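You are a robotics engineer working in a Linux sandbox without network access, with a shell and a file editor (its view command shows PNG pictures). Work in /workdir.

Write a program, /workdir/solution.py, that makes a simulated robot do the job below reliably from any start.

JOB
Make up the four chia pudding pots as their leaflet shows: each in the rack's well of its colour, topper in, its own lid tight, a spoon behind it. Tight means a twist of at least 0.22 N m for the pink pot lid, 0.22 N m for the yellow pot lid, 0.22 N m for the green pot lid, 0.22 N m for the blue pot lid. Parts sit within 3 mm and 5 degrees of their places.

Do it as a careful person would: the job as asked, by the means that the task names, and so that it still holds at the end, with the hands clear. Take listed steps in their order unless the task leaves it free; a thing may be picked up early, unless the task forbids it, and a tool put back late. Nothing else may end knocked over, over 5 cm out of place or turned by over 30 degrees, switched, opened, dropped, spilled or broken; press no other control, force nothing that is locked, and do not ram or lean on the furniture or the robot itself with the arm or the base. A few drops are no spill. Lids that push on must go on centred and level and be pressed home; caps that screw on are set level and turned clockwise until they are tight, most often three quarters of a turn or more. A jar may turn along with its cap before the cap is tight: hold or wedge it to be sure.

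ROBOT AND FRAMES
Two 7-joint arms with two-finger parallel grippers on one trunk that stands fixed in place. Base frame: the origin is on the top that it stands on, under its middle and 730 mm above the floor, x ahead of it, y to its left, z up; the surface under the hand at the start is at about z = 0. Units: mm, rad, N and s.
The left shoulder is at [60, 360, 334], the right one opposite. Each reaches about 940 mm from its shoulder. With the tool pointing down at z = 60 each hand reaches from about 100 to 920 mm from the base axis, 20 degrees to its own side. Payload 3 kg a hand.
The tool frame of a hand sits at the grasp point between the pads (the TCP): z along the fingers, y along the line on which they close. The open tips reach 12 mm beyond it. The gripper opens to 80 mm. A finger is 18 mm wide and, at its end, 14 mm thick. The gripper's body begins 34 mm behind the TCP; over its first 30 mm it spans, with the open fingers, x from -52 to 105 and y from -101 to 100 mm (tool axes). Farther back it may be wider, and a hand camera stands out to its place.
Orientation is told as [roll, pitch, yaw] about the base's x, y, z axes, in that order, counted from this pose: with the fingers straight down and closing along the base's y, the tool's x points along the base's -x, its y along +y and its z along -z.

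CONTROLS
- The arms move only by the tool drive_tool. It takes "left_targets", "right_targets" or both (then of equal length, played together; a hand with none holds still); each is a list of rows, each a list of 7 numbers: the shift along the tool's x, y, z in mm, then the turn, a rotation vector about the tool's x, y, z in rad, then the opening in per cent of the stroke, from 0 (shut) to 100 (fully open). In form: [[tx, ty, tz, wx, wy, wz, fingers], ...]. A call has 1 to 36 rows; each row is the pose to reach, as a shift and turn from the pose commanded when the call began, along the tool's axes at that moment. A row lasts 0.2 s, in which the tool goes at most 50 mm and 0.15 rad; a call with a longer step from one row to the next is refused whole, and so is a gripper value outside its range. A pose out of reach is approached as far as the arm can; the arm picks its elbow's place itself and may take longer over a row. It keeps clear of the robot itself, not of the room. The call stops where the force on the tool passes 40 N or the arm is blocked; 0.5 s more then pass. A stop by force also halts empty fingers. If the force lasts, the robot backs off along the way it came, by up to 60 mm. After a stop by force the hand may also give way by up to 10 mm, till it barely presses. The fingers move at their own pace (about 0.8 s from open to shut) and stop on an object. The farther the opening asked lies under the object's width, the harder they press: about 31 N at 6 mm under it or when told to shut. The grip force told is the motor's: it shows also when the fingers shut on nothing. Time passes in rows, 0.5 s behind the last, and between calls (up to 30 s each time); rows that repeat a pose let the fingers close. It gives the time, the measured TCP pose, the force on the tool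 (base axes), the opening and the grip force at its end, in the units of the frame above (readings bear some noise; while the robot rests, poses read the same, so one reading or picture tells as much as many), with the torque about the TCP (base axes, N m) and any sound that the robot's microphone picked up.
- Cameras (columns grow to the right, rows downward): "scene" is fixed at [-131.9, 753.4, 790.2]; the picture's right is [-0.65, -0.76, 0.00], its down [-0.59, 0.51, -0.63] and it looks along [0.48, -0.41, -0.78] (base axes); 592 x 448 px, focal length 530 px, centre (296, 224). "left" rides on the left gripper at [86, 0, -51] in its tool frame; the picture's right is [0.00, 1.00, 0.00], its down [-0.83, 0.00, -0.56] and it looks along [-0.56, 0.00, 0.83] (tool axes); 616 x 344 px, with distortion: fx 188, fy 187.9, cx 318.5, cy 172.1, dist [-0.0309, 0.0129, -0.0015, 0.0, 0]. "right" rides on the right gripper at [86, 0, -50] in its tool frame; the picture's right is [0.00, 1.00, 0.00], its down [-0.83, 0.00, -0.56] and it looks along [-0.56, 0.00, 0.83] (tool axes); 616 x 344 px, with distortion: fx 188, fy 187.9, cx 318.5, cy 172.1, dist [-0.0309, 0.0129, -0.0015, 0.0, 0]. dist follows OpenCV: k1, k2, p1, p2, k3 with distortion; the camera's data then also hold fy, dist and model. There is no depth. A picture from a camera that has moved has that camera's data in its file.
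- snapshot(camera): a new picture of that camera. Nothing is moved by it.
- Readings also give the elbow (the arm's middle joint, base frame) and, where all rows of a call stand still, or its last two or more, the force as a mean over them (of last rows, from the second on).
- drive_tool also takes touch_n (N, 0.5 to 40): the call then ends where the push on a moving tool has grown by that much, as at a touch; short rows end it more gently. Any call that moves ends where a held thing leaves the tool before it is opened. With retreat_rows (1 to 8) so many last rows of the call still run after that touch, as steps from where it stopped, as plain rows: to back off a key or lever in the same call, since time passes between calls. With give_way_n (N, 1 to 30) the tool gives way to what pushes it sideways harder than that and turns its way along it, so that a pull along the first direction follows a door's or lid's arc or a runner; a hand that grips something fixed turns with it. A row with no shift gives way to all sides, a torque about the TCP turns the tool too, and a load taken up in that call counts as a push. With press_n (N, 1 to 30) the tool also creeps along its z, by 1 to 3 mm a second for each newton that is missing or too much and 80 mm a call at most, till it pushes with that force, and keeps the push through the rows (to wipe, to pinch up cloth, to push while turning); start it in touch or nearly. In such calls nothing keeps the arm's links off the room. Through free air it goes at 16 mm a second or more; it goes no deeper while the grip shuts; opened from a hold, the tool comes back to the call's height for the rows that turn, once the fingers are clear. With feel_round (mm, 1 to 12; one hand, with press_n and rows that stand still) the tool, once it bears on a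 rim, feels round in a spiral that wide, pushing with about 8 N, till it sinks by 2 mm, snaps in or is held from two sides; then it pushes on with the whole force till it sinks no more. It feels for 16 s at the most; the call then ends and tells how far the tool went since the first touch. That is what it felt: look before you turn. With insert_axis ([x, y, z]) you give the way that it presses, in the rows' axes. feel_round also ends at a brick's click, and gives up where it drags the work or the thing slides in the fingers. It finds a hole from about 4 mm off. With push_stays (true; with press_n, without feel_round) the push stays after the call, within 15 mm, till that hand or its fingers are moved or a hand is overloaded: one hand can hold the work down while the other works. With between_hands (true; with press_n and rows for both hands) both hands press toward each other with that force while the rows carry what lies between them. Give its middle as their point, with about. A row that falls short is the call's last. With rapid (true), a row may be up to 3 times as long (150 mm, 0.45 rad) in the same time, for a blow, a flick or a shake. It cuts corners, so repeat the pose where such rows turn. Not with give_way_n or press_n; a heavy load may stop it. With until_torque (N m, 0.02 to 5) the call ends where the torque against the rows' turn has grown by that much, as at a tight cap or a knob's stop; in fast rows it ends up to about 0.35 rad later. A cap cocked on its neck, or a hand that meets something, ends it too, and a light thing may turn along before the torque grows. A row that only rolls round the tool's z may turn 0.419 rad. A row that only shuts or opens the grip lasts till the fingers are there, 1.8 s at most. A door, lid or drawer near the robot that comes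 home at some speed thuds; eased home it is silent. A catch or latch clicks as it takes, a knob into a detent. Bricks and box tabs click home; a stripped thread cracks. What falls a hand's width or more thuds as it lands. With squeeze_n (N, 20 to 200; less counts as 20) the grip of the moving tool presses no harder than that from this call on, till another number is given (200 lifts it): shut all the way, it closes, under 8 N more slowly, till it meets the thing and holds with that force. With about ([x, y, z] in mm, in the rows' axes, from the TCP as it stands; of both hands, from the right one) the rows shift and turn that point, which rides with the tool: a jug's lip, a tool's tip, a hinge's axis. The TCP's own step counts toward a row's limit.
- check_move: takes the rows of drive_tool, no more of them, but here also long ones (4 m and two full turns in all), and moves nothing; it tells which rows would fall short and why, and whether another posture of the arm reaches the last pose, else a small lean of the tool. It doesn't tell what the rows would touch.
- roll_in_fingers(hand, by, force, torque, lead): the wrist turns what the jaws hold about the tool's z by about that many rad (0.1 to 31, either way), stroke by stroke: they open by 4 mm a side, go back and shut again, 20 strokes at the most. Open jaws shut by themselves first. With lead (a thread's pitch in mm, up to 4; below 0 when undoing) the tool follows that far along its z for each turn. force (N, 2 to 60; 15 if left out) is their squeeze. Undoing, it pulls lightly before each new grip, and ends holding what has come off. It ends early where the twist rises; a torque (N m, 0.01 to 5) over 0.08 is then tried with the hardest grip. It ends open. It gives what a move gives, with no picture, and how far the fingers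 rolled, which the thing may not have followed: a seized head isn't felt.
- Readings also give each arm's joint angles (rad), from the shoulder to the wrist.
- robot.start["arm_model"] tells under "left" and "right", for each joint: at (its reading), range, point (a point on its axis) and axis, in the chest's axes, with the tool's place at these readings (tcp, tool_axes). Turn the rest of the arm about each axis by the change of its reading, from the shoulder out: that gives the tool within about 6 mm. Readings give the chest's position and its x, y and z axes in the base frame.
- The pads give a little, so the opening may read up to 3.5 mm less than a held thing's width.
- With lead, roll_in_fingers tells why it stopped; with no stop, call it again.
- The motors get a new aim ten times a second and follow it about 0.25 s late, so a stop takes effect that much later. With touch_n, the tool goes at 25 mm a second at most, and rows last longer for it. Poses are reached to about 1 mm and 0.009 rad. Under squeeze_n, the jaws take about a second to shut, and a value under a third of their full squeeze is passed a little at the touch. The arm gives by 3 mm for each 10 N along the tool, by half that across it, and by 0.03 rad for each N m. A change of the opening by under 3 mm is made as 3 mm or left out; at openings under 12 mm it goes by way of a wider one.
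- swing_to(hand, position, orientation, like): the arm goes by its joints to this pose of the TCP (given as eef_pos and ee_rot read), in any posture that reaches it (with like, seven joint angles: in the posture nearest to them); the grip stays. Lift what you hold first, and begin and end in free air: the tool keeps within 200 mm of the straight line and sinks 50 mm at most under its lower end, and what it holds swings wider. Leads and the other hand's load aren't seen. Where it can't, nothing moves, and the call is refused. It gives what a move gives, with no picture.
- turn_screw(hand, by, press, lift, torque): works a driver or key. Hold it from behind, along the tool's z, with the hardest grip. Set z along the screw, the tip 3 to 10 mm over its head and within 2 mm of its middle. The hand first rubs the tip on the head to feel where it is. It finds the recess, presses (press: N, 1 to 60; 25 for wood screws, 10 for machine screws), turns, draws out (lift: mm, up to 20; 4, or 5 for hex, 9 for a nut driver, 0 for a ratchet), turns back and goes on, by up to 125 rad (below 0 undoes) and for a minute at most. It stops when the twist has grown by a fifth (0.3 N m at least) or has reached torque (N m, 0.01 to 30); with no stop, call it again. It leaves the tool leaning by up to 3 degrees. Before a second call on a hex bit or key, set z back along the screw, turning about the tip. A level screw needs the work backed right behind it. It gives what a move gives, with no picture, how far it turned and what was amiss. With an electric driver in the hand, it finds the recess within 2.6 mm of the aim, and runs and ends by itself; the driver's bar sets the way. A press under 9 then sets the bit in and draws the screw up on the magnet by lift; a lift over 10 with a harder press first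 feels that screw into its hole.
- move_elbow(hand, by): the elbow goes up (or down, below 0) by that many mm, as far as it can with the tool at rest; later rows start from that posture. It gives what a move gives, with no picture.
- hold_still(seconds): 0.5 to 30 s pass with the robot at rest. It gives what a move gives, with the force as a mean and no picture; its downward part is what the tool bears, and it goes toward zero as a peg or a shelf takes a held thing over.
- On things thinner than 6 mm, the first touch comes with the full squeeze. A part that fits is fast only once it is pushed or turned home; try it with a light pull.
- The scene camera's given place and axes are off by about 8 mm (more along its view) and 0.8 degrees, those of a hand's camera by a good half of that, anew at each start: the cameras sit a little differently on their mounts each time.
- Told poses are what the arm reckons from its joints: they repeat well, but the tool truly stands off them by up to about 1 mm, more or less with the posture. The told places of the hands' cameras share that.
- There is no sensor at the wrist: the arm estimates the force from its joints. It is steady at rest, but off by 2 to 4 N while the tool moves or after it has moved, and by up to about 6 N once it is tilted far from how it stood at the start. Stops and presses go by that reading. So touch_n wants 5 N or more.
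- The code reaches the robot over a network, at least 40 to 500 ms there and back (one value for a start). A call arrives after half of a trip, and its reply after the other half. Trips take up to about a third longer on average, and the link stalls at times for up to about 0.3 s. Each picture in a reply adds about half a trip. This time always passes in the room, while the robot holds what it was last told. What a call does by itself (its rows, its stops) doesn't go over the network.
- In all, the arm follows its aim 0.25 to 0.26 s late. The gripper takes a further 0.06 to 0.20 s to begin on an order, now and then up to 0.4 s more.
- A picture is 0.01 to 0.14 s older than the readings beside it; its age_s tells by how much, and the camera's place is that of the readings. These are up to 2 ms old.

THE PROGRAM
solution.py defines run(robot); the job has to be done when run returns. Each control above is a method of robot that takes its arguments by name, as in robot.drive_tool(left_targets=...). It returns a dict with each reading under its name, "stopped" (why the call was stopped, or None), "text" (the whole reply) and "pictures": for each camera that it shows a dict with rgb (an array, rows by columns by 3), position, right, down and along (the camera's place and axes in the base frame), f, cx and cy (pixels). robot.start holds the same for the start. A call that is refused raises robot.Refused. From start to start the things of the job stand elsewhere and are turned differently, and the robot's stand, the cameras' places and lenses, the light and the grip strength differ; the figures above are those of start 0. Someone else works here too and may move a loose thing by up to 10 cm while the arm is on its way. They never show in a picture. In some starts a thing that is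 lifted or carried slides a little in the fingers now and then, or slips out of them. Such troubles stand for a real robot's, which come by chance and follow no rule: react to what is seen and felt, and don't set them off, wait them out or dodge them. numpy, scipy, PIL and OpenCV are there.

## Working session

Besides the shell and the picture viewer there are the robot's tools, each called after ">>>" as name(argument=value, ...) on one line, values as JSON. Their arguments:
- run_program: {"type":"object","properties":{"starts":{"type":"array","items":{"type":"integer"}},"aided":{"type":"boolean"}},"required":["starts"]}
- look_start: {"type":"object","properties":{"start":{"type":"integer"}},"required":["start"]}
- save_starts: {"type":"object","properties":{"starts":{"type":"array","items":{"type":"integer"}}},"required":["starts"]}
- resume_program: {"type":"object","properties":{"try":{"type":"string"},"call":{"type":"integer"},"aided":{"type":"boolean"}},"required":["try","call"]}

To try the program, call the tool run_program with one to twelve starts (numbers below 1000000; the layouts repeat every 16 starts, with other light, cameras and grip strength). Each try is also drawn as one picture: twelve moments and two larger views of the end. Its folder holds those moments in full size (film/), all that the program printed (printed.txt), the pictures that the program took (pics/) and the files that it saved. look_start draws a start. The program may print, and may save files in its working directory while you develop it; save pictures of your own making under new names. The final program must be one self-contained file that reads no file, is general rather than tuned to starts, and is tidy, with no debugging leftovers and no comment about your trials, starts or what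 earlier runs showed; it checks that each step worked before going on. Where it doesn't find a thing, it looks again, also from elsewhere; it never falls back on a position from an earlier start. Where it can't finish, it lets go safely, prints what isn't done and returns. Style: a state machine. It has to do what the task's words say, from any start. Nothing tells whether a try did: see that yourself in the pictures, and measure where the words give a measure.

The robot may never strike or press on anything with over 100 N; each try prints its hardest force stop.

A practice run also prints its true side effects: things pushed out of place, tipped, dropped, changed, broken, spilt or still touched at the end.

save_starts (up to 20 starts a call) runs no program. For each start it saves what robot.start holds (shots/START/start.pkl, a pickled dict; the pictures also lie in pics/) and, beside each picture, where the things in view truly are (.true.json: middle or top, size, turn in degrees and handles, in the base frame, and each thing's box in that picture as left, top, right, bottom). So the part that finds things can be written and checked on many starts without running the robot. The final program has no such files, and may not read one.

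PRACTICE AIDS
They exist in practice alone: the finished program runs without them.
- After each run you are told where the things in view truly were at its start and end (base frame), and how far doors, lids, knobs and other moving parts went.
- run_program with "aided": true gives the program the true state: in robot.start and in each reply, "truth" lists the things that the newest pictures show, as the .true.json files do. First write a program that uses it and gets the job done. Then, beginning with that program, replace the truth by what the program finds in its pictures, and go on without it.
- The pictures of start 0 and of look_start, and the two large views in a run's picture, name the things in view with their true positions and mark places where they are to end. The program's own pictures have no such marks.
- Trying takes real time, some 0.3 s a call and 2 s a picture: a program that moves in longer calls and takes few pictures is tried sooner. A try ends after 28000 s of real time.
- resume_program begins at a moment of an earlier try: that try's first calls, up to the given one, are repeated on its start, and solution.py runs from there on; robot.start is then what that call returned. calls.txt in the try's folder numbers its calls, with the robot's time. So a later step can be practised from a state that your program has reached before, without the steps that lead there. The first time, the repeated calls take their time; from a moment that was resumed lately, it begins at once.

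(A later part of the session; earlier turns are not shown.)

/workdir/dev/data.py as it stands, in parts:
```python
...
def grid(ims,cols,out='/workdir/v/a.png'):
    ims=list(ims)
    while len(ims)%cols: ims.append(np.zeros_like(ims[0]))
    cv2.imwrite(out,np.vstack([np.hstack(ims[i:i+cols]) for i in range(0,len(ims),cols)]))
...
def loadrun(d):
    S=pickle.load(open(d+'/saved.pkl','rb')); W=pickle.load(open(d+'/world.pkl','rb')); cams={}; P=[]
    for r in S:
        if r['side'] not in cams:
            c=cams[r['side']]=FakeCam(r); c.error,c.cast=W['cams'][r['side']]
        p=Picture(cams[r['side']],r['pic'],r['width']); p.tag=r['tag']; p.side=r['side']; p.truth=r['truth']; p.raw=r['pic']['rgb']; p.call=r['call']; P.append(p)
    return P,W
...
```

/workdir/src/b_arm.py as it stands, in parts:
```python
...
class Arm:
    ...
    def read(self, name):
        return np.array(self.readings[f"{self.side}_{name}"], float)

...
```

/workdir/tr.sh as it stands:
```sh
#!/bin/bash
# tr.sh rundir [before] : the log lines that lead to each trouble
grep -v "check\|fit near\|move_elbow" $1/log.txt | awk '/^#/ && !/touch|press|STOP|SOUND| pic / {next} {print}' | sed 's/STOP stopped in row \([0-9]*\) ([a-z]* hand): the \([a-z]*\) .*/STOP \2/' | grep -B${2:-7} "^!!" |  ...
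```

>>> run_program(starts=[1004,1005,1006,1007,1008,1009])

```text
start 1004: the program ran to its end; ended at 1765 s after 856 calls; force stops 3, the hardest at 40 N; side effects: none; picture: runs/035_start1004/film.png
truly, at the start (base frame, mm): white pot rack middle [336.0, 51.0, 20.0], turned -90.0 degrees; pink pudding pot middle [381.0, -257.0, 39.0], turned -86.0 degrees; strawberry topper middle [133.0, -224.0, 13.0], turned -61.0 degrees; bamboo spoon middle [471.0, 119.0, 20.0], turned 90.0 degrees; yellow pudding pot middle [483.0, 253.0, 39.0], turned -95.0 degrees; granola topper middle [184.0, 194.0, 13.0], turned -105.0 degrees; bamboo spoon middle [471.0, 73.0, 20.0], turned 90.0 degrees; green pudding pot middle [347.0, 352.0, 39.0], turned -102.0 degrees; strawberry topper middle [329.0, 271.0, 13.0], turned -79.0 degrees; bamboo spoon middle [471.0, 27.0, 20.0], turned 90.0 degrees; blue pudding pot middle [462.0, -135.0, 39.0], turned -97.0 degrees; granola topper middle [319.0, -165.0, 13.0], turned -95.0 degrees; bamboo spoon middle [471.0, -19.0, 20.0], turned 90.0 degrees; pink pot lid middle [193.0, 352.0, 14.0], turned -54.0 degrees; yellow pot lid middle [206.0, -96.0, 14.0], turned 174.0 degrees; green pot lid middle [504.0, -256.0, 14.0], turned -96.0 degrees
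truly, at the end (base frame, mm): white pot rack middle [333.0, 58.0, 20.0], turned -90.0 degrees; pink pudding pot middle [381.0, -257.0, 39.0], turned -86.0 degrees; strawberry topper middle [133.0, -224.0, 13.0], turned -61.0 degrees; bamboo spoon middle [471.0, 119.0, 20.0], turned 90.0 degrees; yellow pudding pot middle [318.0, 101.0, 45.0], turned -101.0 degrees; granola topper middle [318.0, -70.0, 84.0], turned -120.0 degrees; bamboo spoon middle [471.0, 73.0, 20.0], turned 90.0 degrees; green pudding pot middle [318.0, 15.0, 45.0], turned 1.0 degrees; strawberry topper middle [317.0, 16.0, 84.0], turned -136.0 degrees; bamboo spoon middle [373.0, 14.0, 66.0], turned 90.0 degrees; blue pudding pot middle [317.0, -71.0, 45.0], turned -77.0 degrees; granola topper middle [318.0, 102.0, 84.0], turned 178.0 degrees; bamboo spoon middle [374.0, 101.0, 66.0], turned 89.0 degrees; pink pot lid middle [193.0, 352.0, 14.0], turned -54.0 degrees; yellow pot lid middle [318.0, 101.0, 86.0], turned 18.0 degrees; green pot lid middle [318.0, 15.0, 86.0], turned -3.0 degrees
pink pot in its well: the pink pot is not where it was
pink pot in its well: the pink pot is not where it was
pink pot in its well: the pink pot is not where it was
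pink pot in its well: the pink pot is not where it was
pink pot in its well: the pink pot is not where it was
blue lid on: the left arm was stopped on its way (stopped in row 10 (left hand): the held thing left the tool; the commanded pose is now the measured one)
blue lid on: the fingers met something beside the blue lid
blue lid on: the fingers met something beside the blue lid
blue lid on: the left arm was stopped on its way (stopped in row 28 (left hand): the force on the tool passed its limit at 40 N (the readings are from after the stop); the commanded pose is now the measured one)
blue lid on: the left arm was stopped on its way (stopped in row 28 (left hand): the force on the tool passed its limit at 40 N (the readings are from after the stop); the commanded pose is now the measured one)
Not done: pink pot in its well; topper in the pink pot; pink lid on; pink lid tight; spoon behind the pink pot; spoon facing the pink pot; blue lid on; blue lid tight; spoon behind the blue pot; spoon facing the blue pot

start 1005: the program ran to its end; ended at 1407 s after 708 calls; force stops 0; side effects: none; picture: runs/035_start1005/film.png
truly, at the start (base frame, mm): white pot rack middle [334.0, 347.0, 20.0], turned -90.0 degrees; pink pudding pot middle [330.0, 36.0, 39.0], turned -97.0 degrees; strawberry topper middle [119.0, 66.0, 13.0], turned -91.0 degrees; bamboo spoon middle [470.0, 419.0, 20.0], turned 90.0 degrees; yellow pudding pot middle [457.0, 559.0, 39.0], turned -106.0 degrees; bamboo spoon middle [470.0, 373.0, 20.0], turned 90.0 degrees; green pudding pot middle [365.0, 673.0, 39.0], turned -68.0 degrees; strawberry topper middle [363.0, 576.0, 13.0], turned 120.0 degrees; bamboo spoon middle [470.0, 327.0, 20.0], turned 90.0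 degrees; blue pudding pot middle [488.0, 185.0, 39.0], turned -116.0 degrees; granola topper middle [397.0, 117.0, 13.0], turned -175.0 degrees; bamboo spoon middle [470.0, 281.0, 20.0], turned 90.0 degrees; pink pot lid middle [217.0, 541.0, 14.0], turned -28.0 degrees; yellow pot lid middle [185.0, 162.0, 14.0], turned -79.0 degrees; green pot lid middle [498.0, 11.0, 14.0], turned 98.0 degrees; blue pot lid middle [544.0, 618.0, 14.0], turned -95.0 degrees
truly, at the end (base frame, mm): white pot rack middle [335.0, 346.0, 20.0], turned -91.0 degrees; pink pudding pot middle [322.0, 476.0, 45.0], turned -85.0 degrees; strawberry topper middle [321.0, 305.0, 84.0], turned -142.0 degrees; bamboo spoon middle [376.0, 389.0, 66.0], turned 90.0 degrees; yellow pudding pot middle [321.0, 390.0, 45.0], turned 166.0 degrees; granola topper middle [319.0, 217.0, 84.0], turned 88.0 degrees; bamboo spoon middle [375.0, 303.0, 66.0], turned 90.0 degrees; green pudding pot middle [320.0, 304.0, 45.0], turned 141.0 degrees; strawberry topper middle [321.0, 477.0, 84.0], turned 25.0 degrees; bamboo spoon middle [374.0, 216.0, 66.0], turned 90.0 degrees; blue pudding pot middle [319.0, 217.0, 45.0], turned -27.0 degrees; granola topper middle [321.0, 390.0, 84.0], turned 128.0 degrees; bamboo spoon middle [377.0, 475.0, 66.0], turned 90.0 degrees; pink pot lid middle [322.0, 476.0, 86.0], turned 125.0 degrees; yellow pot lid middle [321.0, 390.0, 86.0], turned -173.0 degrees; green pot lid middle [320.0, 304.0, 86.0], turned -90.0 degrees
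pink pot in its well: the fingers closed to 0 mm instead of on the pink pot
All four pots are made up.

start 1006: the program ran to its end; ended at 1588 s after 691 calls; force stops 0; side effects: none; picture: runs/035_start1006/film.png
truly, at the start (base frame, mm): white pot rack middle [323.0, 350.0, 20.0], turned -90.0 degrees; pink pudding pot middle [331.0, 32.0, 39.0], turned -91.0 degrees; strawberry topper middle [149.0, 45.0, 13.0], turned -81.0 degrees; bamboo spoon middle [456.0, 421.0, 20.0], turned 91.0 degrees; yellow pudding pot middle [464.0, 571.0, 39.0], turned -64.0 degrees; granola topper middle [180.0, 489.0, 13.0], turned -67.0 degrees; bamboo spoon middle [457.0, 375.0, 20.0], turned 91.0 degrees; green pudding pot middle [368.0, 661.0, 39.0], turned -68.0 degrees; strawberry topper middle [209.0, 572.0, 13.0], turned -88.0 degrees; bamboo spoon middle [458.0, 329.0, 20.0], turned 91.0 degrees; blue pudding pot middle [457.0, 195.0, 39.0], turned -102.0 degrees; granola topper middle [330.0, 110.0, 13.0], turned -73.0 degrees; bamboo spoon middle [458.0, 283.0, 20.0], turned 91.0 degrees; pink pot lid middle [141.0, 664.0, 14.0], turned -64.0 degrees; yellow pot lid middle [137.0, 177.0, 14.0], turned -104.0 degrees; green pot lid middle [524.0, 76.0, 14.0], turned -30.0 degrees
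truly, at the end (base frame, mm): white pot rack middle [324.0, 346.0, 20.0], turned -90.0 degrees; pink pudding pot middle [331.0, 32.0, 39.0], turned -91.0 degrees; strawberry topper middle [149.0, 45.0, 13.0], turned -81.0 degrees; bamboo spoon middle [365.0, 218.0, 66.0], turned 91.0 degrees; yellow pudding pot middle [308.0, 389.0, 45.0], turned 143.0 degrees; granola topper middle [310.0, 217.0, 84.0], turned 136.0 degrees; bamboo spoon middle [364.0, 304.0, 66.0], turned 91.0 degrees; green pudding pot middle [310.0, 304.0, 45.0], turned 39.0 degrees; strawberry topper middle [310.0, 303.0, 84.0], turned 22.0 degrees; bamboo spoon middle [458.0, 329.0, 20.0], turned 91.0 degrees; blue pudding pot middle [310.0, 218.0, 45.0], turned 152.0 degrees; granola topper middle [308.0, 388.0, 84.0], turned 163.0 degrees; bamboo spoon middle [364.0, 389.0, 66.0], turned 91.0 degrees; pink pot lid middle [141.0, 664.0, 14.0], turned -64.0 degrees; yellow pot lid middle [308.0, 389.0, 86.0], turned -165.0 degrees; green pot lid middle [310.0, 304.0, 86.0], turned 79.0 degrees
pink pot in its well: the pink pot is not where it was
pink pot in its well: the pink pot is not where it was
pink pot in its well: the pink pot is not where it was
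pink pot in its well: the pink pot is not where it was
pink pot in its well: the pink pot is not where it was
Not done: pink pot in its well; topper in the pink pot; pink lid on; pink lid tight; spoon behind the pink pot; spoon facing the pink pot

start 1007: the program ran to its end; ended at 1740 s after 814 calls; force stops 0; side effects: none; picture: runs/035_start1007/film.png
truly, at the start (base frame, mm): white pot rack middle [300.0, 50.0, 20.0], turned -89.0 degrees; pink pudding pot middle [325.0, -255.0, 39.0], turned -90.0 degrees; strawberry topper middle [177.0, -263.0, 13.0], turned 40.0 degrees; bamboo spoon middle [463.0, 152.0, 20.0], turned 77.0 degrees; yellow pudding pot middle [415.0, 266.0, 39.0], turned -102.0 degrees; granola topper middle [134.0, 144.0, 13.0], turned -55.0 degrees; bamboo spoon middle [453.0, 107.0, 20.0], turned 77.0 degrees; green pudding pot middle [324.0, 363.0, 39.0], turned -69.0 degrees; strawberry topper middle [327.0, 276.0, 13.0], turned -109.0 degrees; bamboo spoon middle [442.0, 62.0, 20.0], turned 77.0 degrees; blue pudding pot middle [443.0, -121.0, 39.0], turned -94.0 degrees; granola topper middle [343.0, -172.0, 13.0], turned 108.0 degrees; bamboo spoon middle [432.0, 17.0, 20.0], turned 77.0 degrees; pink pot lid middle [220.0, 345.0, 14.0], turned -96.0 degrees; yellow pot lid middle [185.0, -146.0, 14.0], turned -118.0 degrees; green pot lid middle [505.0, -279.0, 14.0], turned -67.0 degrees
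truly, at the end (base frame, mm): white pot rack middle [303.0, 54.0, 20.0], turned -89.0 degrees; pink pudding pot middle [286.0, 183.0, 45.0], turned 132.0 degrees; strawberry topper middle [288.0, 11.0, 84.0], turned -52.0 degrees; bamboo spoon middle [345.0, -74.0, 66.0], turned 91.0 degrees; yellow pudding pot middle [287.0, 97.0, 45.0], turned -155.0 degrees; granola topper middle [290.0, -76.0, 84.0], turned -122.0 degrees; bamboo spoon middle [344.0, 12.0, 66.0], turned 91.0 degrees; green pudding pot middle [288.0, 11.0, 45.0], turned 158.0 degrees; strawberry topper middle [286.0, 183.0, 84.0], turned 173.0 degrees; bamboo spoon middle [342.0, 97.0, 66.0], turned 91.0 degrees; blue pudding pot middle [290.0, -76.0, 45.0], turned 169.0 degrees; granola topper middle [287.0, 97.0, 84.0], turned 92.0 degrees; bamboo spoon middle [341.0, 183.0, 66.0], turned 91.0 degrees; pink pot lid middle [286.0, 183.0, 86.0], turned 29.0 degrees; yellow pot lid middle [287.0, 97.0, 86.0], turned 83.0 degrees; green pot lid middle [288.0, 11.0, 86.0], turned 103.0 degrees
All four pots are made up.

start 1008: the program ran to its end; ended at 1354 s after 680 calls; force stops 0; side effects: none; picture: runs/035_start1008/film.png
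truly, at the start (base frame, mm): white pot rack middle [323.0, 250.0, 20.0], turned -90.0 degrees; pink pudding pot middle [370.0, -64.0, 39.0], turned -104.0 degrees; strawberry topper middle [281.0, -59.0, 13.0], turned 85.0 degrees; bamboo spoon middle [470.0, 319.0, 20.0], turned 90.0 degrees; yellow pudding pot middle [441.0, 415.0, 39.0], turned -78.0 degrees; granola topper middle [213.0, 480.0, 13.0], turned -117.0 degrees; bamboo spoon middle [470.0, 273.0, 20.0], turned 90.0 degrees; green pudding pot middle [310.0, 547.0, 39.0], turned 106.0 degrees; strawberry topper middle [345.0, 470.0, 13.0], turned -93.0 degrees; bamboo spoon middle [471.0, 227.0, 20.0], turned 90.0 degrees; blue pudding pot middle [429.0, 97.0, 39.0], turned -107.0 degrees; granola topper middle [323.0, 11.0, 13.0], turned -89.0 degrees; bamboo spoon middle [471.0, 181.0, 20.0], turned 90.0 degrees; pink pot lid middle [100.0, 505.0, 14.0], turned -139.0 degrees; yellow pot lid middle [153.0, 148.0, 14.0], turned -113.0 degrees; green pot lid middle [506.0, -87.0, 14.0], turned 72.0 degrees
truly, at the end (base frame, mm): white pot rack middle [329.0, 248.0, 20.0], turned -90.0 degrees; pink pudding pot middle [314.0, 378.0, 45.0], turned 51.0 degrees; strawberry topper middle [315.0, 205.0, 84.0], turned -98.0 degrees; bamboo spoon middle [369.0, 377.0, 66.0], turned 90.0 degrees; yellow pudding pot middle [315.0, 292.0, 45.0], turned 179.0 degrees; granola topper middle [315.0, 120.0, 84.0], turned 73.0 degrees; bamboo spoon middle [370.0, 292.0, 66.0], turned 90.0 degrees; green pudding pot middle [315.0, 205.0, 45.0], turned -47.0 degrees; strawberry topper middle [314.0, 378.0, 84.0], turned 152.0 degrees; bamboo spoon middle [369.0, 120.0, 66.0], turned 90.0 degrees; blue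 pudding pot middle [314.0, 120.0, 45.0], turned 179.0 degrees; granola topper middle [315.0, 293.0, 84.0], turned -121.0 degrees; bamboo spoon middle [370.0, 205.0, 66.0], turned 90.0 degrees; pink pot lid middle [314.0, 378.0, 86.0], turned 29.0 degrees; yellow pot lid middle [315.0, 292.0, 86.0], turned 101.0 degrees; green pot lid middle [315.0, 205.0, 86.0], turned -125.0 degrees
blue pot in its well: the left arm was stopped on its way (stopped in row 4 (left hand): the held thing left the tool; the commanded pose is now the measured one)
All four pots are made up.

start 1009: the program ran to its end; ended at 1479 s after 700 calls; force stops 2, the hardest at 42 N; side effects: none; picture: runs/035_start1009/film.png
truly, at the start (base frame, mm): white pot rack middle [334.0, 148.0, 20.0], turned -90.0 degrees; pink pudding pot middle [390.0, -167.0, 39.0], turned -106.0 degrees; bamboo spoon middle [466.0, 183.0, 20.0], turned 89.0 degrees; yellow pudding pot middle [449.0, 326.0, 39.0], turned -119.0 degrees; granola topper middle [195.0, 371.0, 13.0], turned -103.0 degrees; bamboo spoon middle [465.0, 137.0, 20.0], turned 89.0 degrees; green pudding pot middle [377.0, 461.0, 39.0], turned -89.0 degrees; strawberry topper middle [227.0, 295.0, 13.0], turned -85.0 degrees; bamboo spoon middle [464.0, 91.0, 20.0], turned 89.0 degrees; blue pudding pot middle [478.0, -68.0, 39.0], turned -109.0 degrees; granola topper middle [347.0, -84.0, 13.0], turned -163.0 degrees; bamboo spoon middle [463.0, 45.0, 20.0], turned 89.0 degrees; pink pot lid middle [198.0, 465.0, 14.0], turned -78.0 degrees; yellow pot lid middle [240.0, -107.0, 14.0], turned -66.0 degrees; green pot lid middle [470.0, -173.0, 14.0], turned 0.0 degrees; blue pot lid middle [554.0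, 466.0, 14.0], turned -102.0 degrees
truly, at the end (base frame, mm): white pot rack middle [337.0, 148.0, 20.0], turned -90.0 degrees; pink pudding pot middle [390.0, -167.0, 39.0], turned -106.0 degrees; strawberry topper middle [323.0, 105.0, 84.0], turned -174.0 degrees; bamboo spoon middle [466.0, 183.0, 20.0], turned 89.0 degrees; yellow pudding pot middle [322.0, 190.0, 45.0], turned -173.0 degrees; granola topper middle [323.0, 18.0, 84.0], turned 156.0 degrees; bamboo spoon middle [378.0, 19.0, 66.0], turned 91.0 degrees; green pudding pot middle [322.0, 104.0, 45.0], turned 105.0 degrees; strawberry topper middle [227.0, 295.0, 13.0], turned -85.0 degrees; bamboo spoon middle [377.0, 105.0, 66.0], turned 91.0 degrees; blue pudding pot middle [323.0, 18.0, 45.0], turned 140.0 degrees; granola topper middle [323.0, 191.0, 84.0], turned -116.0 degrees; bamboo spoon middle [377.0, 190.0, 66.0], turned 90.0 degrees; pink pot lid middle [198.0, 465.0, 14.0], turned -78.0 degrees; yellow pot lid middle [322.0, 190.0, 86.0], turned 92.0 degrees; green pot lid middle [322.0, 104.0, 86.0], turned -104.0 degrees
pink pot in its well: the pink pot is not where it was
pink pot in its well: the pink pot is not where it was
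pink pot in its well: the pink pot is not where it was
pink pot in its well: the pink pot is not where it was
pink pot in its well: the pink pot is not where it was
Not done: pink pot in its well; topper in the pink pot; pink lid on; pink lid tight; spoon behind the pink pot; spoon facing the pink pot
```

```bash
cd /workdir && for r in 1004 1006 1009; do W=110 ./tr.sh runs/035_start$r 3 | head -5; done; W=130 ./tr.sh runs/035_start1004 6 | sed -n '/blue lid/,$p' | head -42; grep -B1 "passed its limit" runs/035_start1009/log.txt | cut -c1-150; W=120 ./tr.sh runs/035_start1008 3
```

```text
   approach right [ 379.7 -257.6    0. ] cost 26 yaw 100 lean 48
#53 pic 10
   fit pink pot [ 379.8 -256.1    0. ] d [0.2 1.5 0. ] tilt 0.0 sup 0.23 n 14
!! pink pot in its well: the pink pot is not where it was
--
   approach left [330.5  32.3   0. ] cost 13 yaw 60 lean 32
#54 pic 10
   fit pink pot [330.5  32.3   0. ] d [0. 0. 0.] tilt 0.0 sup 0.00 n 0
!! pink pot in its well: the pink pot is not where it was
--
   approach right [ 390.9 -168.4    0. ] cost 23 yaw 60 lean 40
#52 pic 10
   fit pink pot [ 389.8 -168.     0. ] d [-1.   0.4  0. ] tilt 0.0 sup 0.24 n 15
!! pink pot in its well: the pink pot is not where it was
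--
   fit blue lid [522.1 367.2   0. ] d [-0.6  0.8  0. ] tilt 0.0 sup 0.84 n 125
#493 l16 t1038 [522.1 367.3  48.5] [50.   0.1] F [ 0.7 -2.2 -0.7] Mz 0.22 w79.9 touch_n=10
#494 l8 t1040 [521.7 366.8  17.8] [50.   0.1] F [-0.9 -2.1  1.2] Mz 0.16 w79.9 touch_n=7.0
== insert blue lid on
#498 l30 t1047 [519.4 259.7 294.5] [25.9  0.1] F [ 0.6 -0.1  0.3] Mz 0.19 w40.7 STOP held
!! blue lid on: the left arm was stopped on its way (stopped in row 10 (left hand): the held thing left the tool; the commanded po
--
STATE 543
== fetch blue lid on
   approach left [615.  341.8   0. ] cost 24 yaw 50 lean 0
#549 pic 92
   fit blue lid [614.3 341.3   0. ] d [-0.7 -0.5  0. ] tilt 0.0 sup 0.91 n 134
#551 l16 t1161 [616.7 342.1 112.9] [50.3 -0.5] F [-2.9  0.7  1.1] Mz 0.21 w79.5 touch_n=10 STOP force
!! blue lid on: the fingers met something beside the blue lid
--
STATE 588
== fetch blue lid on
   approach left [615.2 341.    0. ] cost 24 yaw 310 lean 0
#594 pic 101
   fit blue lid [614.5 342.1   0. ] d [-0.7  1.1  0. ] tilt 0.0 sup 0.95 n 140
#596 l16 t1256 [615.9 341.4 112.7] [-50.3  -0.4] F [-0.9 -0.6 -0.4] Mz 0.26 w79.5 touch_n=10 STOP force
!! blue lid on: the fingers met something beside the blue lid
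--
   fit pink pot [ 379.6 -258.     0. ] d [ 1.6 -0.   0. ] tilt 0.0 sup 0.53 n 92
   fit strawberry topper [ 133.  -222.6    0. ] d [-1.  -0.6  0. ] tilt 0.0 sup 0.83 n 151
   fit strawberry topper [648.2 672.    0. ] d [0.2 0.  0. ] tilt 0.0 sup 0.37 n 53
STATE 633
== fetch blue lid on
#638 l28 t1347 [613.9 339.  115.4] [-50.   -0.2] F [-1.7  0.4 -0.2] Mz 0.19 w79.5 STOP force
!! blue lid on: the left arm was stopped on its way (stopped in row 28 (left hand): the force on the tool passed its limit at 40 N
--
#672 pic 116
#675 pic 117
   fit pink pot [ 379.8 -258.     0. ] d [-0.2  0.   0. ] tilt 0.0 sup 0.52 n 90
STATE 675
== fetch blue lid on
#679 l28 t1434 [614.7 340.9 115.8] [-49.8   0.3] F [-1.2  0.8  0.1] Mz 0.15 w79.5 STOP force
!! blue lid on: the left arm was stopped on its way (stopped in row 28 (left hand): the force on the tool passed its limit at 40 N
--
   fit rack [331.8  58.8   0. ] d [-0. -0.  0.] tilt 0.0 sup 0.69 n 838
   fit granola topper [317.1 -69.9  70.7] d [ 1.1  0.2 -0.6] tilt 0.7 sup 0.81 n 117
   look_at [317.1 -69.9  70.7] tilt 0.7 sup 0.81
#409 l3 t893 [319.7 191.   89.6] [69.1 -0.1] F [-5.   3.2 21.9] Mz 0.05 w58.7 press_n=20.0
#410 l3 t894 [320.  191.1  89.8] [69.2 -0.2] F [ 0.6 -1.6  0. ] Mz 0.14 w58.7 press_n=30.0 STOP stopped in row 3 (left hand): the force on the tool pa
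#411 l7 t895 [321.  190.2  89.5] [59.4 -0.2] F [ 1.  -1.5  1. ] Mz 0.22 w58.7 press_n=30.0 STOP stopped in row 3 (left hand): the force on the tool pa
#125 l16 t249 [428.9  96.2  91.8] [-40.3   0. ] F [0.3 1.3 0.3] Mz 0.30 w72.0 touch_n=10
#126 l8 t251 [429.5  96.3  62.2] [-39.8  -0. ] F [-0.3 -0.2  0.6] Mz 0.34 w72.0 touch_n=7.0
#128 l4 t254 [429.1  95.9 156.8] [-40.1   0.1] F [ 0.   0.7 -1.4] Mz -0.04 w18.1 STOP held
!! blue pot in its well: the left arm was stopped on its way (stopped in row 4 (left hand): the held thing left the tool
--
   fit spoon [369.6 377.5  36.8] d [-0.4  0.1  6.8] tilt 0.7 sup 0.66 n 185
   look_at [371.3 377.9   7.7] tilt 1.5 sup 0.77
== finish spoon facing the blue pot
!! All four pots are made up.
```

```bash
cd /workdir && cat > /tmp/v3.py <<'E'
exec(open('/workdir/dev/data.py').read())
ims=[]
for r,i in ((1004,10),(1006,10),(1009,10),(1004,92)):
    P,W=loadrun('runs/035_start%d'%r); p=P[i]; im=(255*(p.raw[...,::-1]/255.)**.75*(.55+.45*p.clear[...,None])).astype(np.uint8); ims.append(im[::-1,::-1].copy())
grid(ims,2)
E
python3 /tmp/v3.py; for r in 1005 1007 1008; do awk '/== insert/{on=1; m=0; n=$3" "$4} on && /^#[0-9]* [lr][0-9]/{s=$0; sub(/^[^[]*\[ */,"",s); split(s,a,/[] ]+/); if(a[3]>m)m=a[3]} /measure_load/{if(on)printf "%d ",m; on=0}' runs/035_start$r/log.txt; echo; done
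```

```text
128 131 133 129 156 157 157 158 162 163 162 161 339 340 339 339 
129 127 129 126 156 153 156 158 162 162 159 158 340 339 339 339 
128 128 128 127 156 155 157 157 162 162 162 160 339 340 339 339 
```

View /workdir/v/a.png

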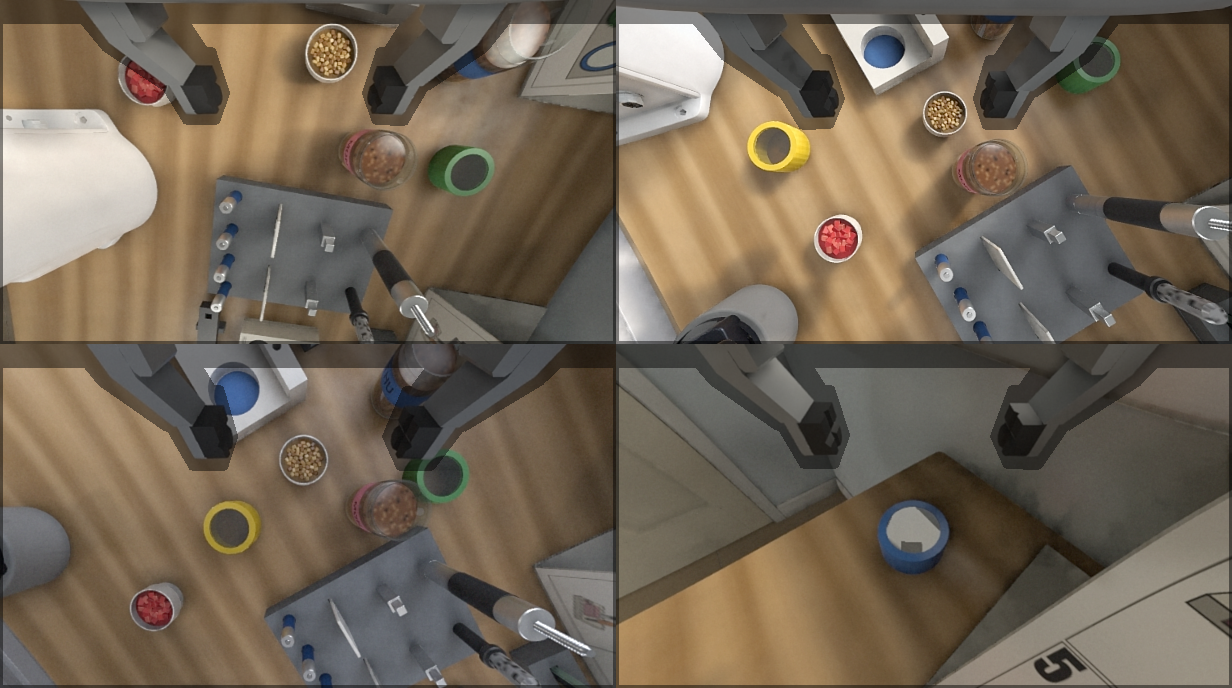

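```bash
cd /workdir && ls && wc -l src/*.py && cat build.sh && cat src/a_geom.py src/b_arm.py
```

```text
build.sh
dev
exp
lg.sh
mont.py
pics
pm.py
res.sh
runs
sh.sh
shots
solution.py
src
start0
tr.sh
v
   83 src/a_geom.py
  219 src/b_arm.py
  267 src/c_sight.py
  317 src/d_shapes.py
  245 src/e_room.py
  605 src/f_job.py
 1736 total
#!/bin/bash
# build.sh [experiment files]
cd /workdir; cat src/*.py "$@" > solution.py; python3 -c "import ast;ast.parse(open('/workdir/solution.py').read())"
"""Make up four chia pudding pots: pots into the rack, toppers in, lids tight, spoons behind.

Units are mm, rad and N, in the robot's base frame. A hand's orientation is given as a yaw about
the vertical and a lean about its closing axis (above 0 the fingers point to the camera's side).
"""
import math
from dataclasses import dataclass, replace
from enum import Enum, auto
from itertools import product

import cv2
import numpy as np
from scipy import ndimage
from scipy.spatial.transform import Rotation

rad = math.radians
UP = np.array([0.0, 0.0, 1.0])
FINGERS_DOWN = np.diag([-1.0, 1.0, -1.0])


class Trouble(Exception):
    """A step did not work; the text says how."""


# ---------------------------------------------------------------------------------------------
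# Geometry
# ---------------------------------------------------------------------------------------------

def vec(*values):
    return np.array(values, float)


def at_height(point, z):
    return vec(point[0], point[1], z)


def norm(v):
    return float(np.linalg.norm(v))


def unit(v):
    return v / max(norm(v), 1e-9)


def wrap(angle):
    return (angle + math.pi) % math.tau - math.pi


def ramp(value, middle, width):
    return np.clip((value - middle) / width + 0.5, 0, 1)


def heading(angle):
    return vec(math.cos(angle), math.sin(angle), 0.0)


def rot_z(a):
    c, s = math.cos(a), math.sin(a)
    return np.array([[c, -s, 0], [s, c, 0], [0, 0, 1]])


def rot_y(a):
    c, s = math.cos(a), math.sin(a)
    return np.array([[c, 0, s], [0, 1, 0], [-s, 0, c]])


def rot_vec(w):
    return Rotation.from_rotvec(w).as_matrix()


def turn_between(a, b):
    """The rotation vector, in the axes of a, that turns orientation a into b."""
    return Rotation.from_matrix(a.T @ b).as_rotvec()


def attitude(yaw, lean=0.0):
    return rot_z(yaw) @ rot_y(lean) @ FINGERS_DOWN


def yaw_and_lean(axes):
    yaw = math.atan2(-axes[0, 1], axes[1, 1])
    return yaw, math.atan2(-axes[:, 2] @ heading(yaw), -axes[2, 2])


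# ---------------------------------------------------------------------------------------------
# Arms
# ---------------------------------------------------------------------------------------------

UPPER_ARM, FOREARM, FOREARM_BEND = 326.6, 392.8, 0.2116
WRIST_TO_TCP, WRIST_OFFSET = 207.0, 88.0
WRIST_NEAREST, WRIST_FARTHEST, ELBOW_ROOM = 209.0, 705.0, 340.0
ROLL_RANGE = (-3.45, 1.9)
FARTHEST_DETOUR = 480.0
HOME_BEARING, HOME_JOINTS = rad(60), [-1.05, -0.8, 0.0, 2.6, 0.0, 1.35, 0.0]
ROW_SHIFT, ROW_TURN, ROWS_PER_CALL = 40.0, 0.13, 36
FULL_OPENING, TOUCH, STIFFNESS = 80.0, 7.0, 2.6

# A finger in two parts, as corners (outward from the pad's face, along the tool's z).
FINGER_PARTS = (((0, 13), (15, 13), (0, -10), (15, -10)), ((3, -8), (16, -6), (28, -21), (28, -37), (12, -37)))


def straight(start, end, shift=ROW_SHIFT):
    """The poses, a row apart, that lead from one (point, axes) pose to another."""
    (p0, a0), (p1, a1) = start, end
    w = turn_between(a0, a1)
    n = max(1, math.ceil(norm(p1 - p0) / shift), math.ceil(norm(w) / ROW_TURN))
    return [(p0 + (p1 - p0) * k / n, a0 @ rot_vec(w * k / n)) for k in range(1, n + 1)]


class Arm:
    """One arm: its last readings, what it can reach, and its moves."""

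    def __init__(self, robot, side):
        self.robot, self.side = robot, side
        self.readings = robot.start
        self.shoulder = vec(*robot.start["chest position"]) + robot.start["arm_model"][side]["point"][0]
        self.outward = 1 if side == "left" else -1
        self.home = at_height(self.shoulder + 320 * heading(self.outward * HOME_BEARING), 400)
        self.opening = self.width
        self.camera = Camera(self)

    def read(self, name):
        return np.array(self.readings[f"{self.side}_{name}"], float)

    @property
    def place(self):
        return self.read("eef_pos")

    @property
    def axes(self):
        return Rotation.from_euler("xyz", self.read("ee_rot")).as_matrix() @ FINGERS_DOWN

    @property
    def pose(self):
        return self.place, self.axes

    @property
    def width(self):
        return float(self.read("grip_width"))

    @property
    def force(self):
        return self.read("ft_force")

    def bearing(self, point):
        return math.atan2(point[1] - self.shoulder[1], point[0] - self.shoulder[0])

    def radius(self, point):
        return norm(point[:2] - self.shoulder[:2])

    def swivel(self, point, yaw):
        """The yaw relative to the arm's bearing, on the turn that the last joint can make."""
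        middle = self.outward * sum(ROLL_RANGE) / 2
        return middle + wrap(yaw - self.bearing(point) - middle)

    def margin(self, point, axes):
        """How far inside the reach a pose lies with the elbow up, in mm; below 0 it is outside."""
        along = axes[:, 2]
        flange = point - WRIST_TO_TCP * along - self.shoulder
        forearm = ahead = unit(at_height(flange, 0))
        for _ in range(4):
            offset = unit(forearm - (forearm @ along) * along)
            offset *= math.copysign(1, offset @ np.cross(along, np.cross(UP, ahead)))
            wrist = flange - WRIST_OFFSET * offset
            span = norm(wrist)
            cosine = (FOREARM ** 2 + span ** 2 - UPPER_ARM ** 2) / (2 * FOREARM * span)
            dip = math.acos(np.clip(cosine, -1, 1)) - FOREARM_BEND - math.asin(wrist[2] / span)
            forearm = math.cos(dip) * unit(at_height(wrist, 0)) - math.sin(dip) * UP
        roll = self.outward * math.atan2(-offset @ axes[:, 1], -offset @ axes[:, 0])
        middle, half = sum(ROLL_RANGE) / 2, (ROLL_RANGE[1] - ROLL_RANGE[0]) / 2
        bend = math.atan2(forearm @ offset, forearm @ along)
        return min(span - WRIST_NEAREST, WRIST_FARTHEST - span,
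                   100 * (half - abs(wrap(roll - middle))), 100 * (bend + 0.4), 100 * (2.95 - bend))

    def intrusion(self, point, axes):
        """How far the wrist is inside the room that is best left to the other arm's shoulder."""
        wrist = point - WRIST_TO_TCP * axes[:, 2]
        return max(0.0, ELBOW_ROOM - norm((wrist - self.shoulder * (1, -1, 1))[:2]))

    def within_reach(self, point, axes):
        """The point, moved along its radius toward the middle of the reach as far as needed."""
        step = heading(self.bearing(point)) * math.copysign(6, 500 - self.radius(point))
        tries = [point + k * step for k in range(40)]
        return next((moved for moved in tries if self.margin(moved, axes) > 4), point)

    def arc(self, start, point, yaw, lean, height, detour):
        """Poses that lead from a pose up to a height, round the shoulder, and down to a point.

        With a detour the hand keeps that much farther ahead of the robot while it crosses and turns.
        """
        place, (yaw0, lean0) = start[0], yaw_and_lean(start[1])
        swivel0 = self.swivel(place, yaw0)
        if norm(place - self.place) < 1:
            roll = self.outward * self.read("joint angles")[6]
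            swivel0 = roll + wrap(swivel0 - roll)
        first = vec(self.bearing(place), self.radius(place), max(height, place[2]), swivel0, lean0)
        last = vec(self.bearing(point), self.radius(point), max(height, point[2]), self.swivel(point, yaw), lean)
        level = []
        for share in np.linspace(0, 1, 41):
            ahead = detour * min(1.0, 5 * share, 5 * (1 - share))
            bearing, radius, z, swivel, tilt = first + (last - first) * (ramp(share, 0.5, 0.6) if detour else share)
            axes = attitude(bearing + swivel, tilt)
            passed = at_height(self.shoulder + radius * heading(bearing), z)
            passed[0] += np.clip(FARTHEST_DETOUR - passed[0], 0, ahead)
            level.append((self.within_reach(passed, axes), axes))
        across = level[:1]
        for pose, following in zip(level[1:], level[2:] + [None]):
            if following is None or len(straight(across[-1], following)) > 1:
                across += straight(across[-1], pose)
        return straight(start, level[0]), across[1:], straight(level[-1], (point, attitude(yaw, lean)))

    def rows(self, poses):
        """Poses as rows, whose turns run on smoothly beyond half a turn."""
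        place, axes = self.pose
        percent = float(np.clip(100 * self.opening / FULL_OPENING, 0, 100))
        rows, last = [], np.zeros(3)
        for point, turned in poses:
            turn = turn_between(axes, turned)
            last = min((turn + k * math.tau * unit(turn) for k in (0, -1, 1)), key=lambda w: norm(w - last))
            rows.append([*map(float, axes.T @ (point - place)), *map(float, last), percent])
        return {f"{self.side}_targets": rows}

    def can_follow(self, poses):
        some = poses[::-math.ceil(len(poses) / ROWS_PER_CALL)][::-1]
        return "fall short" not in self.robot.check_move(**self.rows(some))["text"]

    def send(self, poses, **options):
        self.readings = self.robot.drive_tool(**self.rows(poses), **options)
        return self.readings["stopped"]

    def follow(self, poses, **options):
        """Go through (point, axes) poses. Gives the reason if the arm was stopped on the way."""
        left = poses[:1] + [row for pair in zip(poses, poses[1:]) for row in straight(*pair)] + poses[-1:]
        while left:
            rows = straight(self.pose, left[0]) + left[1:]
            rows, left = rows[:ROWS_PER_CALL], rows[ROWS_PER_CALL:]
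            stopped = self.send(rows, **options)
            if stopped:
                return stopped
            if norm(self.place - rows[-1][0]) > 6 or norm(turn_between(self.axes, rows[-1][1])) > 0.08:
                raise Trouble(f"the {self.side} arm cannot go on")
        return None

    def move(self, poses):
        stopped = self.follow(poses)
        if stopped:
            raise Trouble(f"the {self.side} arm was stopped on its way ({stopped})")

    def move_to(self, point, axes=None):
        self.move([(point, self.axes if axes is None else axes)])

    def settle_at(self, point, axes):
        for _ in range(3):
            self.move_to(point, axes)
            if norm((self.place - point) * (1, 1, 0.3)) < 0.45 and norm(turn_between(self.axes, axes)) < 0.008:
                break

    def feel_to(self, point, axes, touch=TOUCH):
        """Go gently toward a point. Tells whether something was met on the way."""
        return bool(self.follow(straight(self.pose, (point, axes), 4.5), touch_n=touch))

    def stay(self, rows, **options):
        return self.send([self.pose] * rows, **options)

    def pressing(self, push):
        """The options of a call in which the tool presses straight down."""
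        return {"press_n": push, "insert_axis": [float(value) for value in self.axes.T @ -UP]}

    def ease_off(self):
        """Take back the way by which the arm has given under a downward push."""
        if self.force[2] > 4:
            self.send([(self.place + (self.force[2] - 2) / STIFFNESS * UP, self.axes)] * 2)

    def spin(self, angle, **options):
        """Turn about the vertical through the TCP. Gives the reason if the turn was stopped."""
        place, axes = self.pose
        count = math.ceil(abs(angle) / ROW_TURN)
        return self.send([(place, rot_z(angle * k / count) @ axes) for k in range(1, count + 1)], **options)

    def travel(self, way):
        """Follow a route, and bring the elbow back up if it has wandered to the side."""
        self.move(way)
        if abs(self.read("joint angles")[2]) > 0.3:
            self.readings = self.robot.move_elbow(hand=self.side, by=300)

    def swing_home(self):
        """Rise and go by the joints to the parking place, into a posture with the elbow up."""
        self.move_to(self.within_reach(at_height(self.place, max(self.place[2], 300)), self.axes))
        self.readings = self.robot.swing_to(hand=self.side, position=self.home.tolist(), like=HOME_JOINTS,
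                                            orientation=[0.0, 0.0, self.bearing(self.home)])

    def set_opening(self, opening):
        self.opening = opening
        self.stay(2)

    def close_on(self, width, name):
        self.set_opening(0)
        if abs(self.width - width) > 3:
            raise Trouble(f"the fingers closed to {self.width:.0f} mm instead of on the {name}")
```

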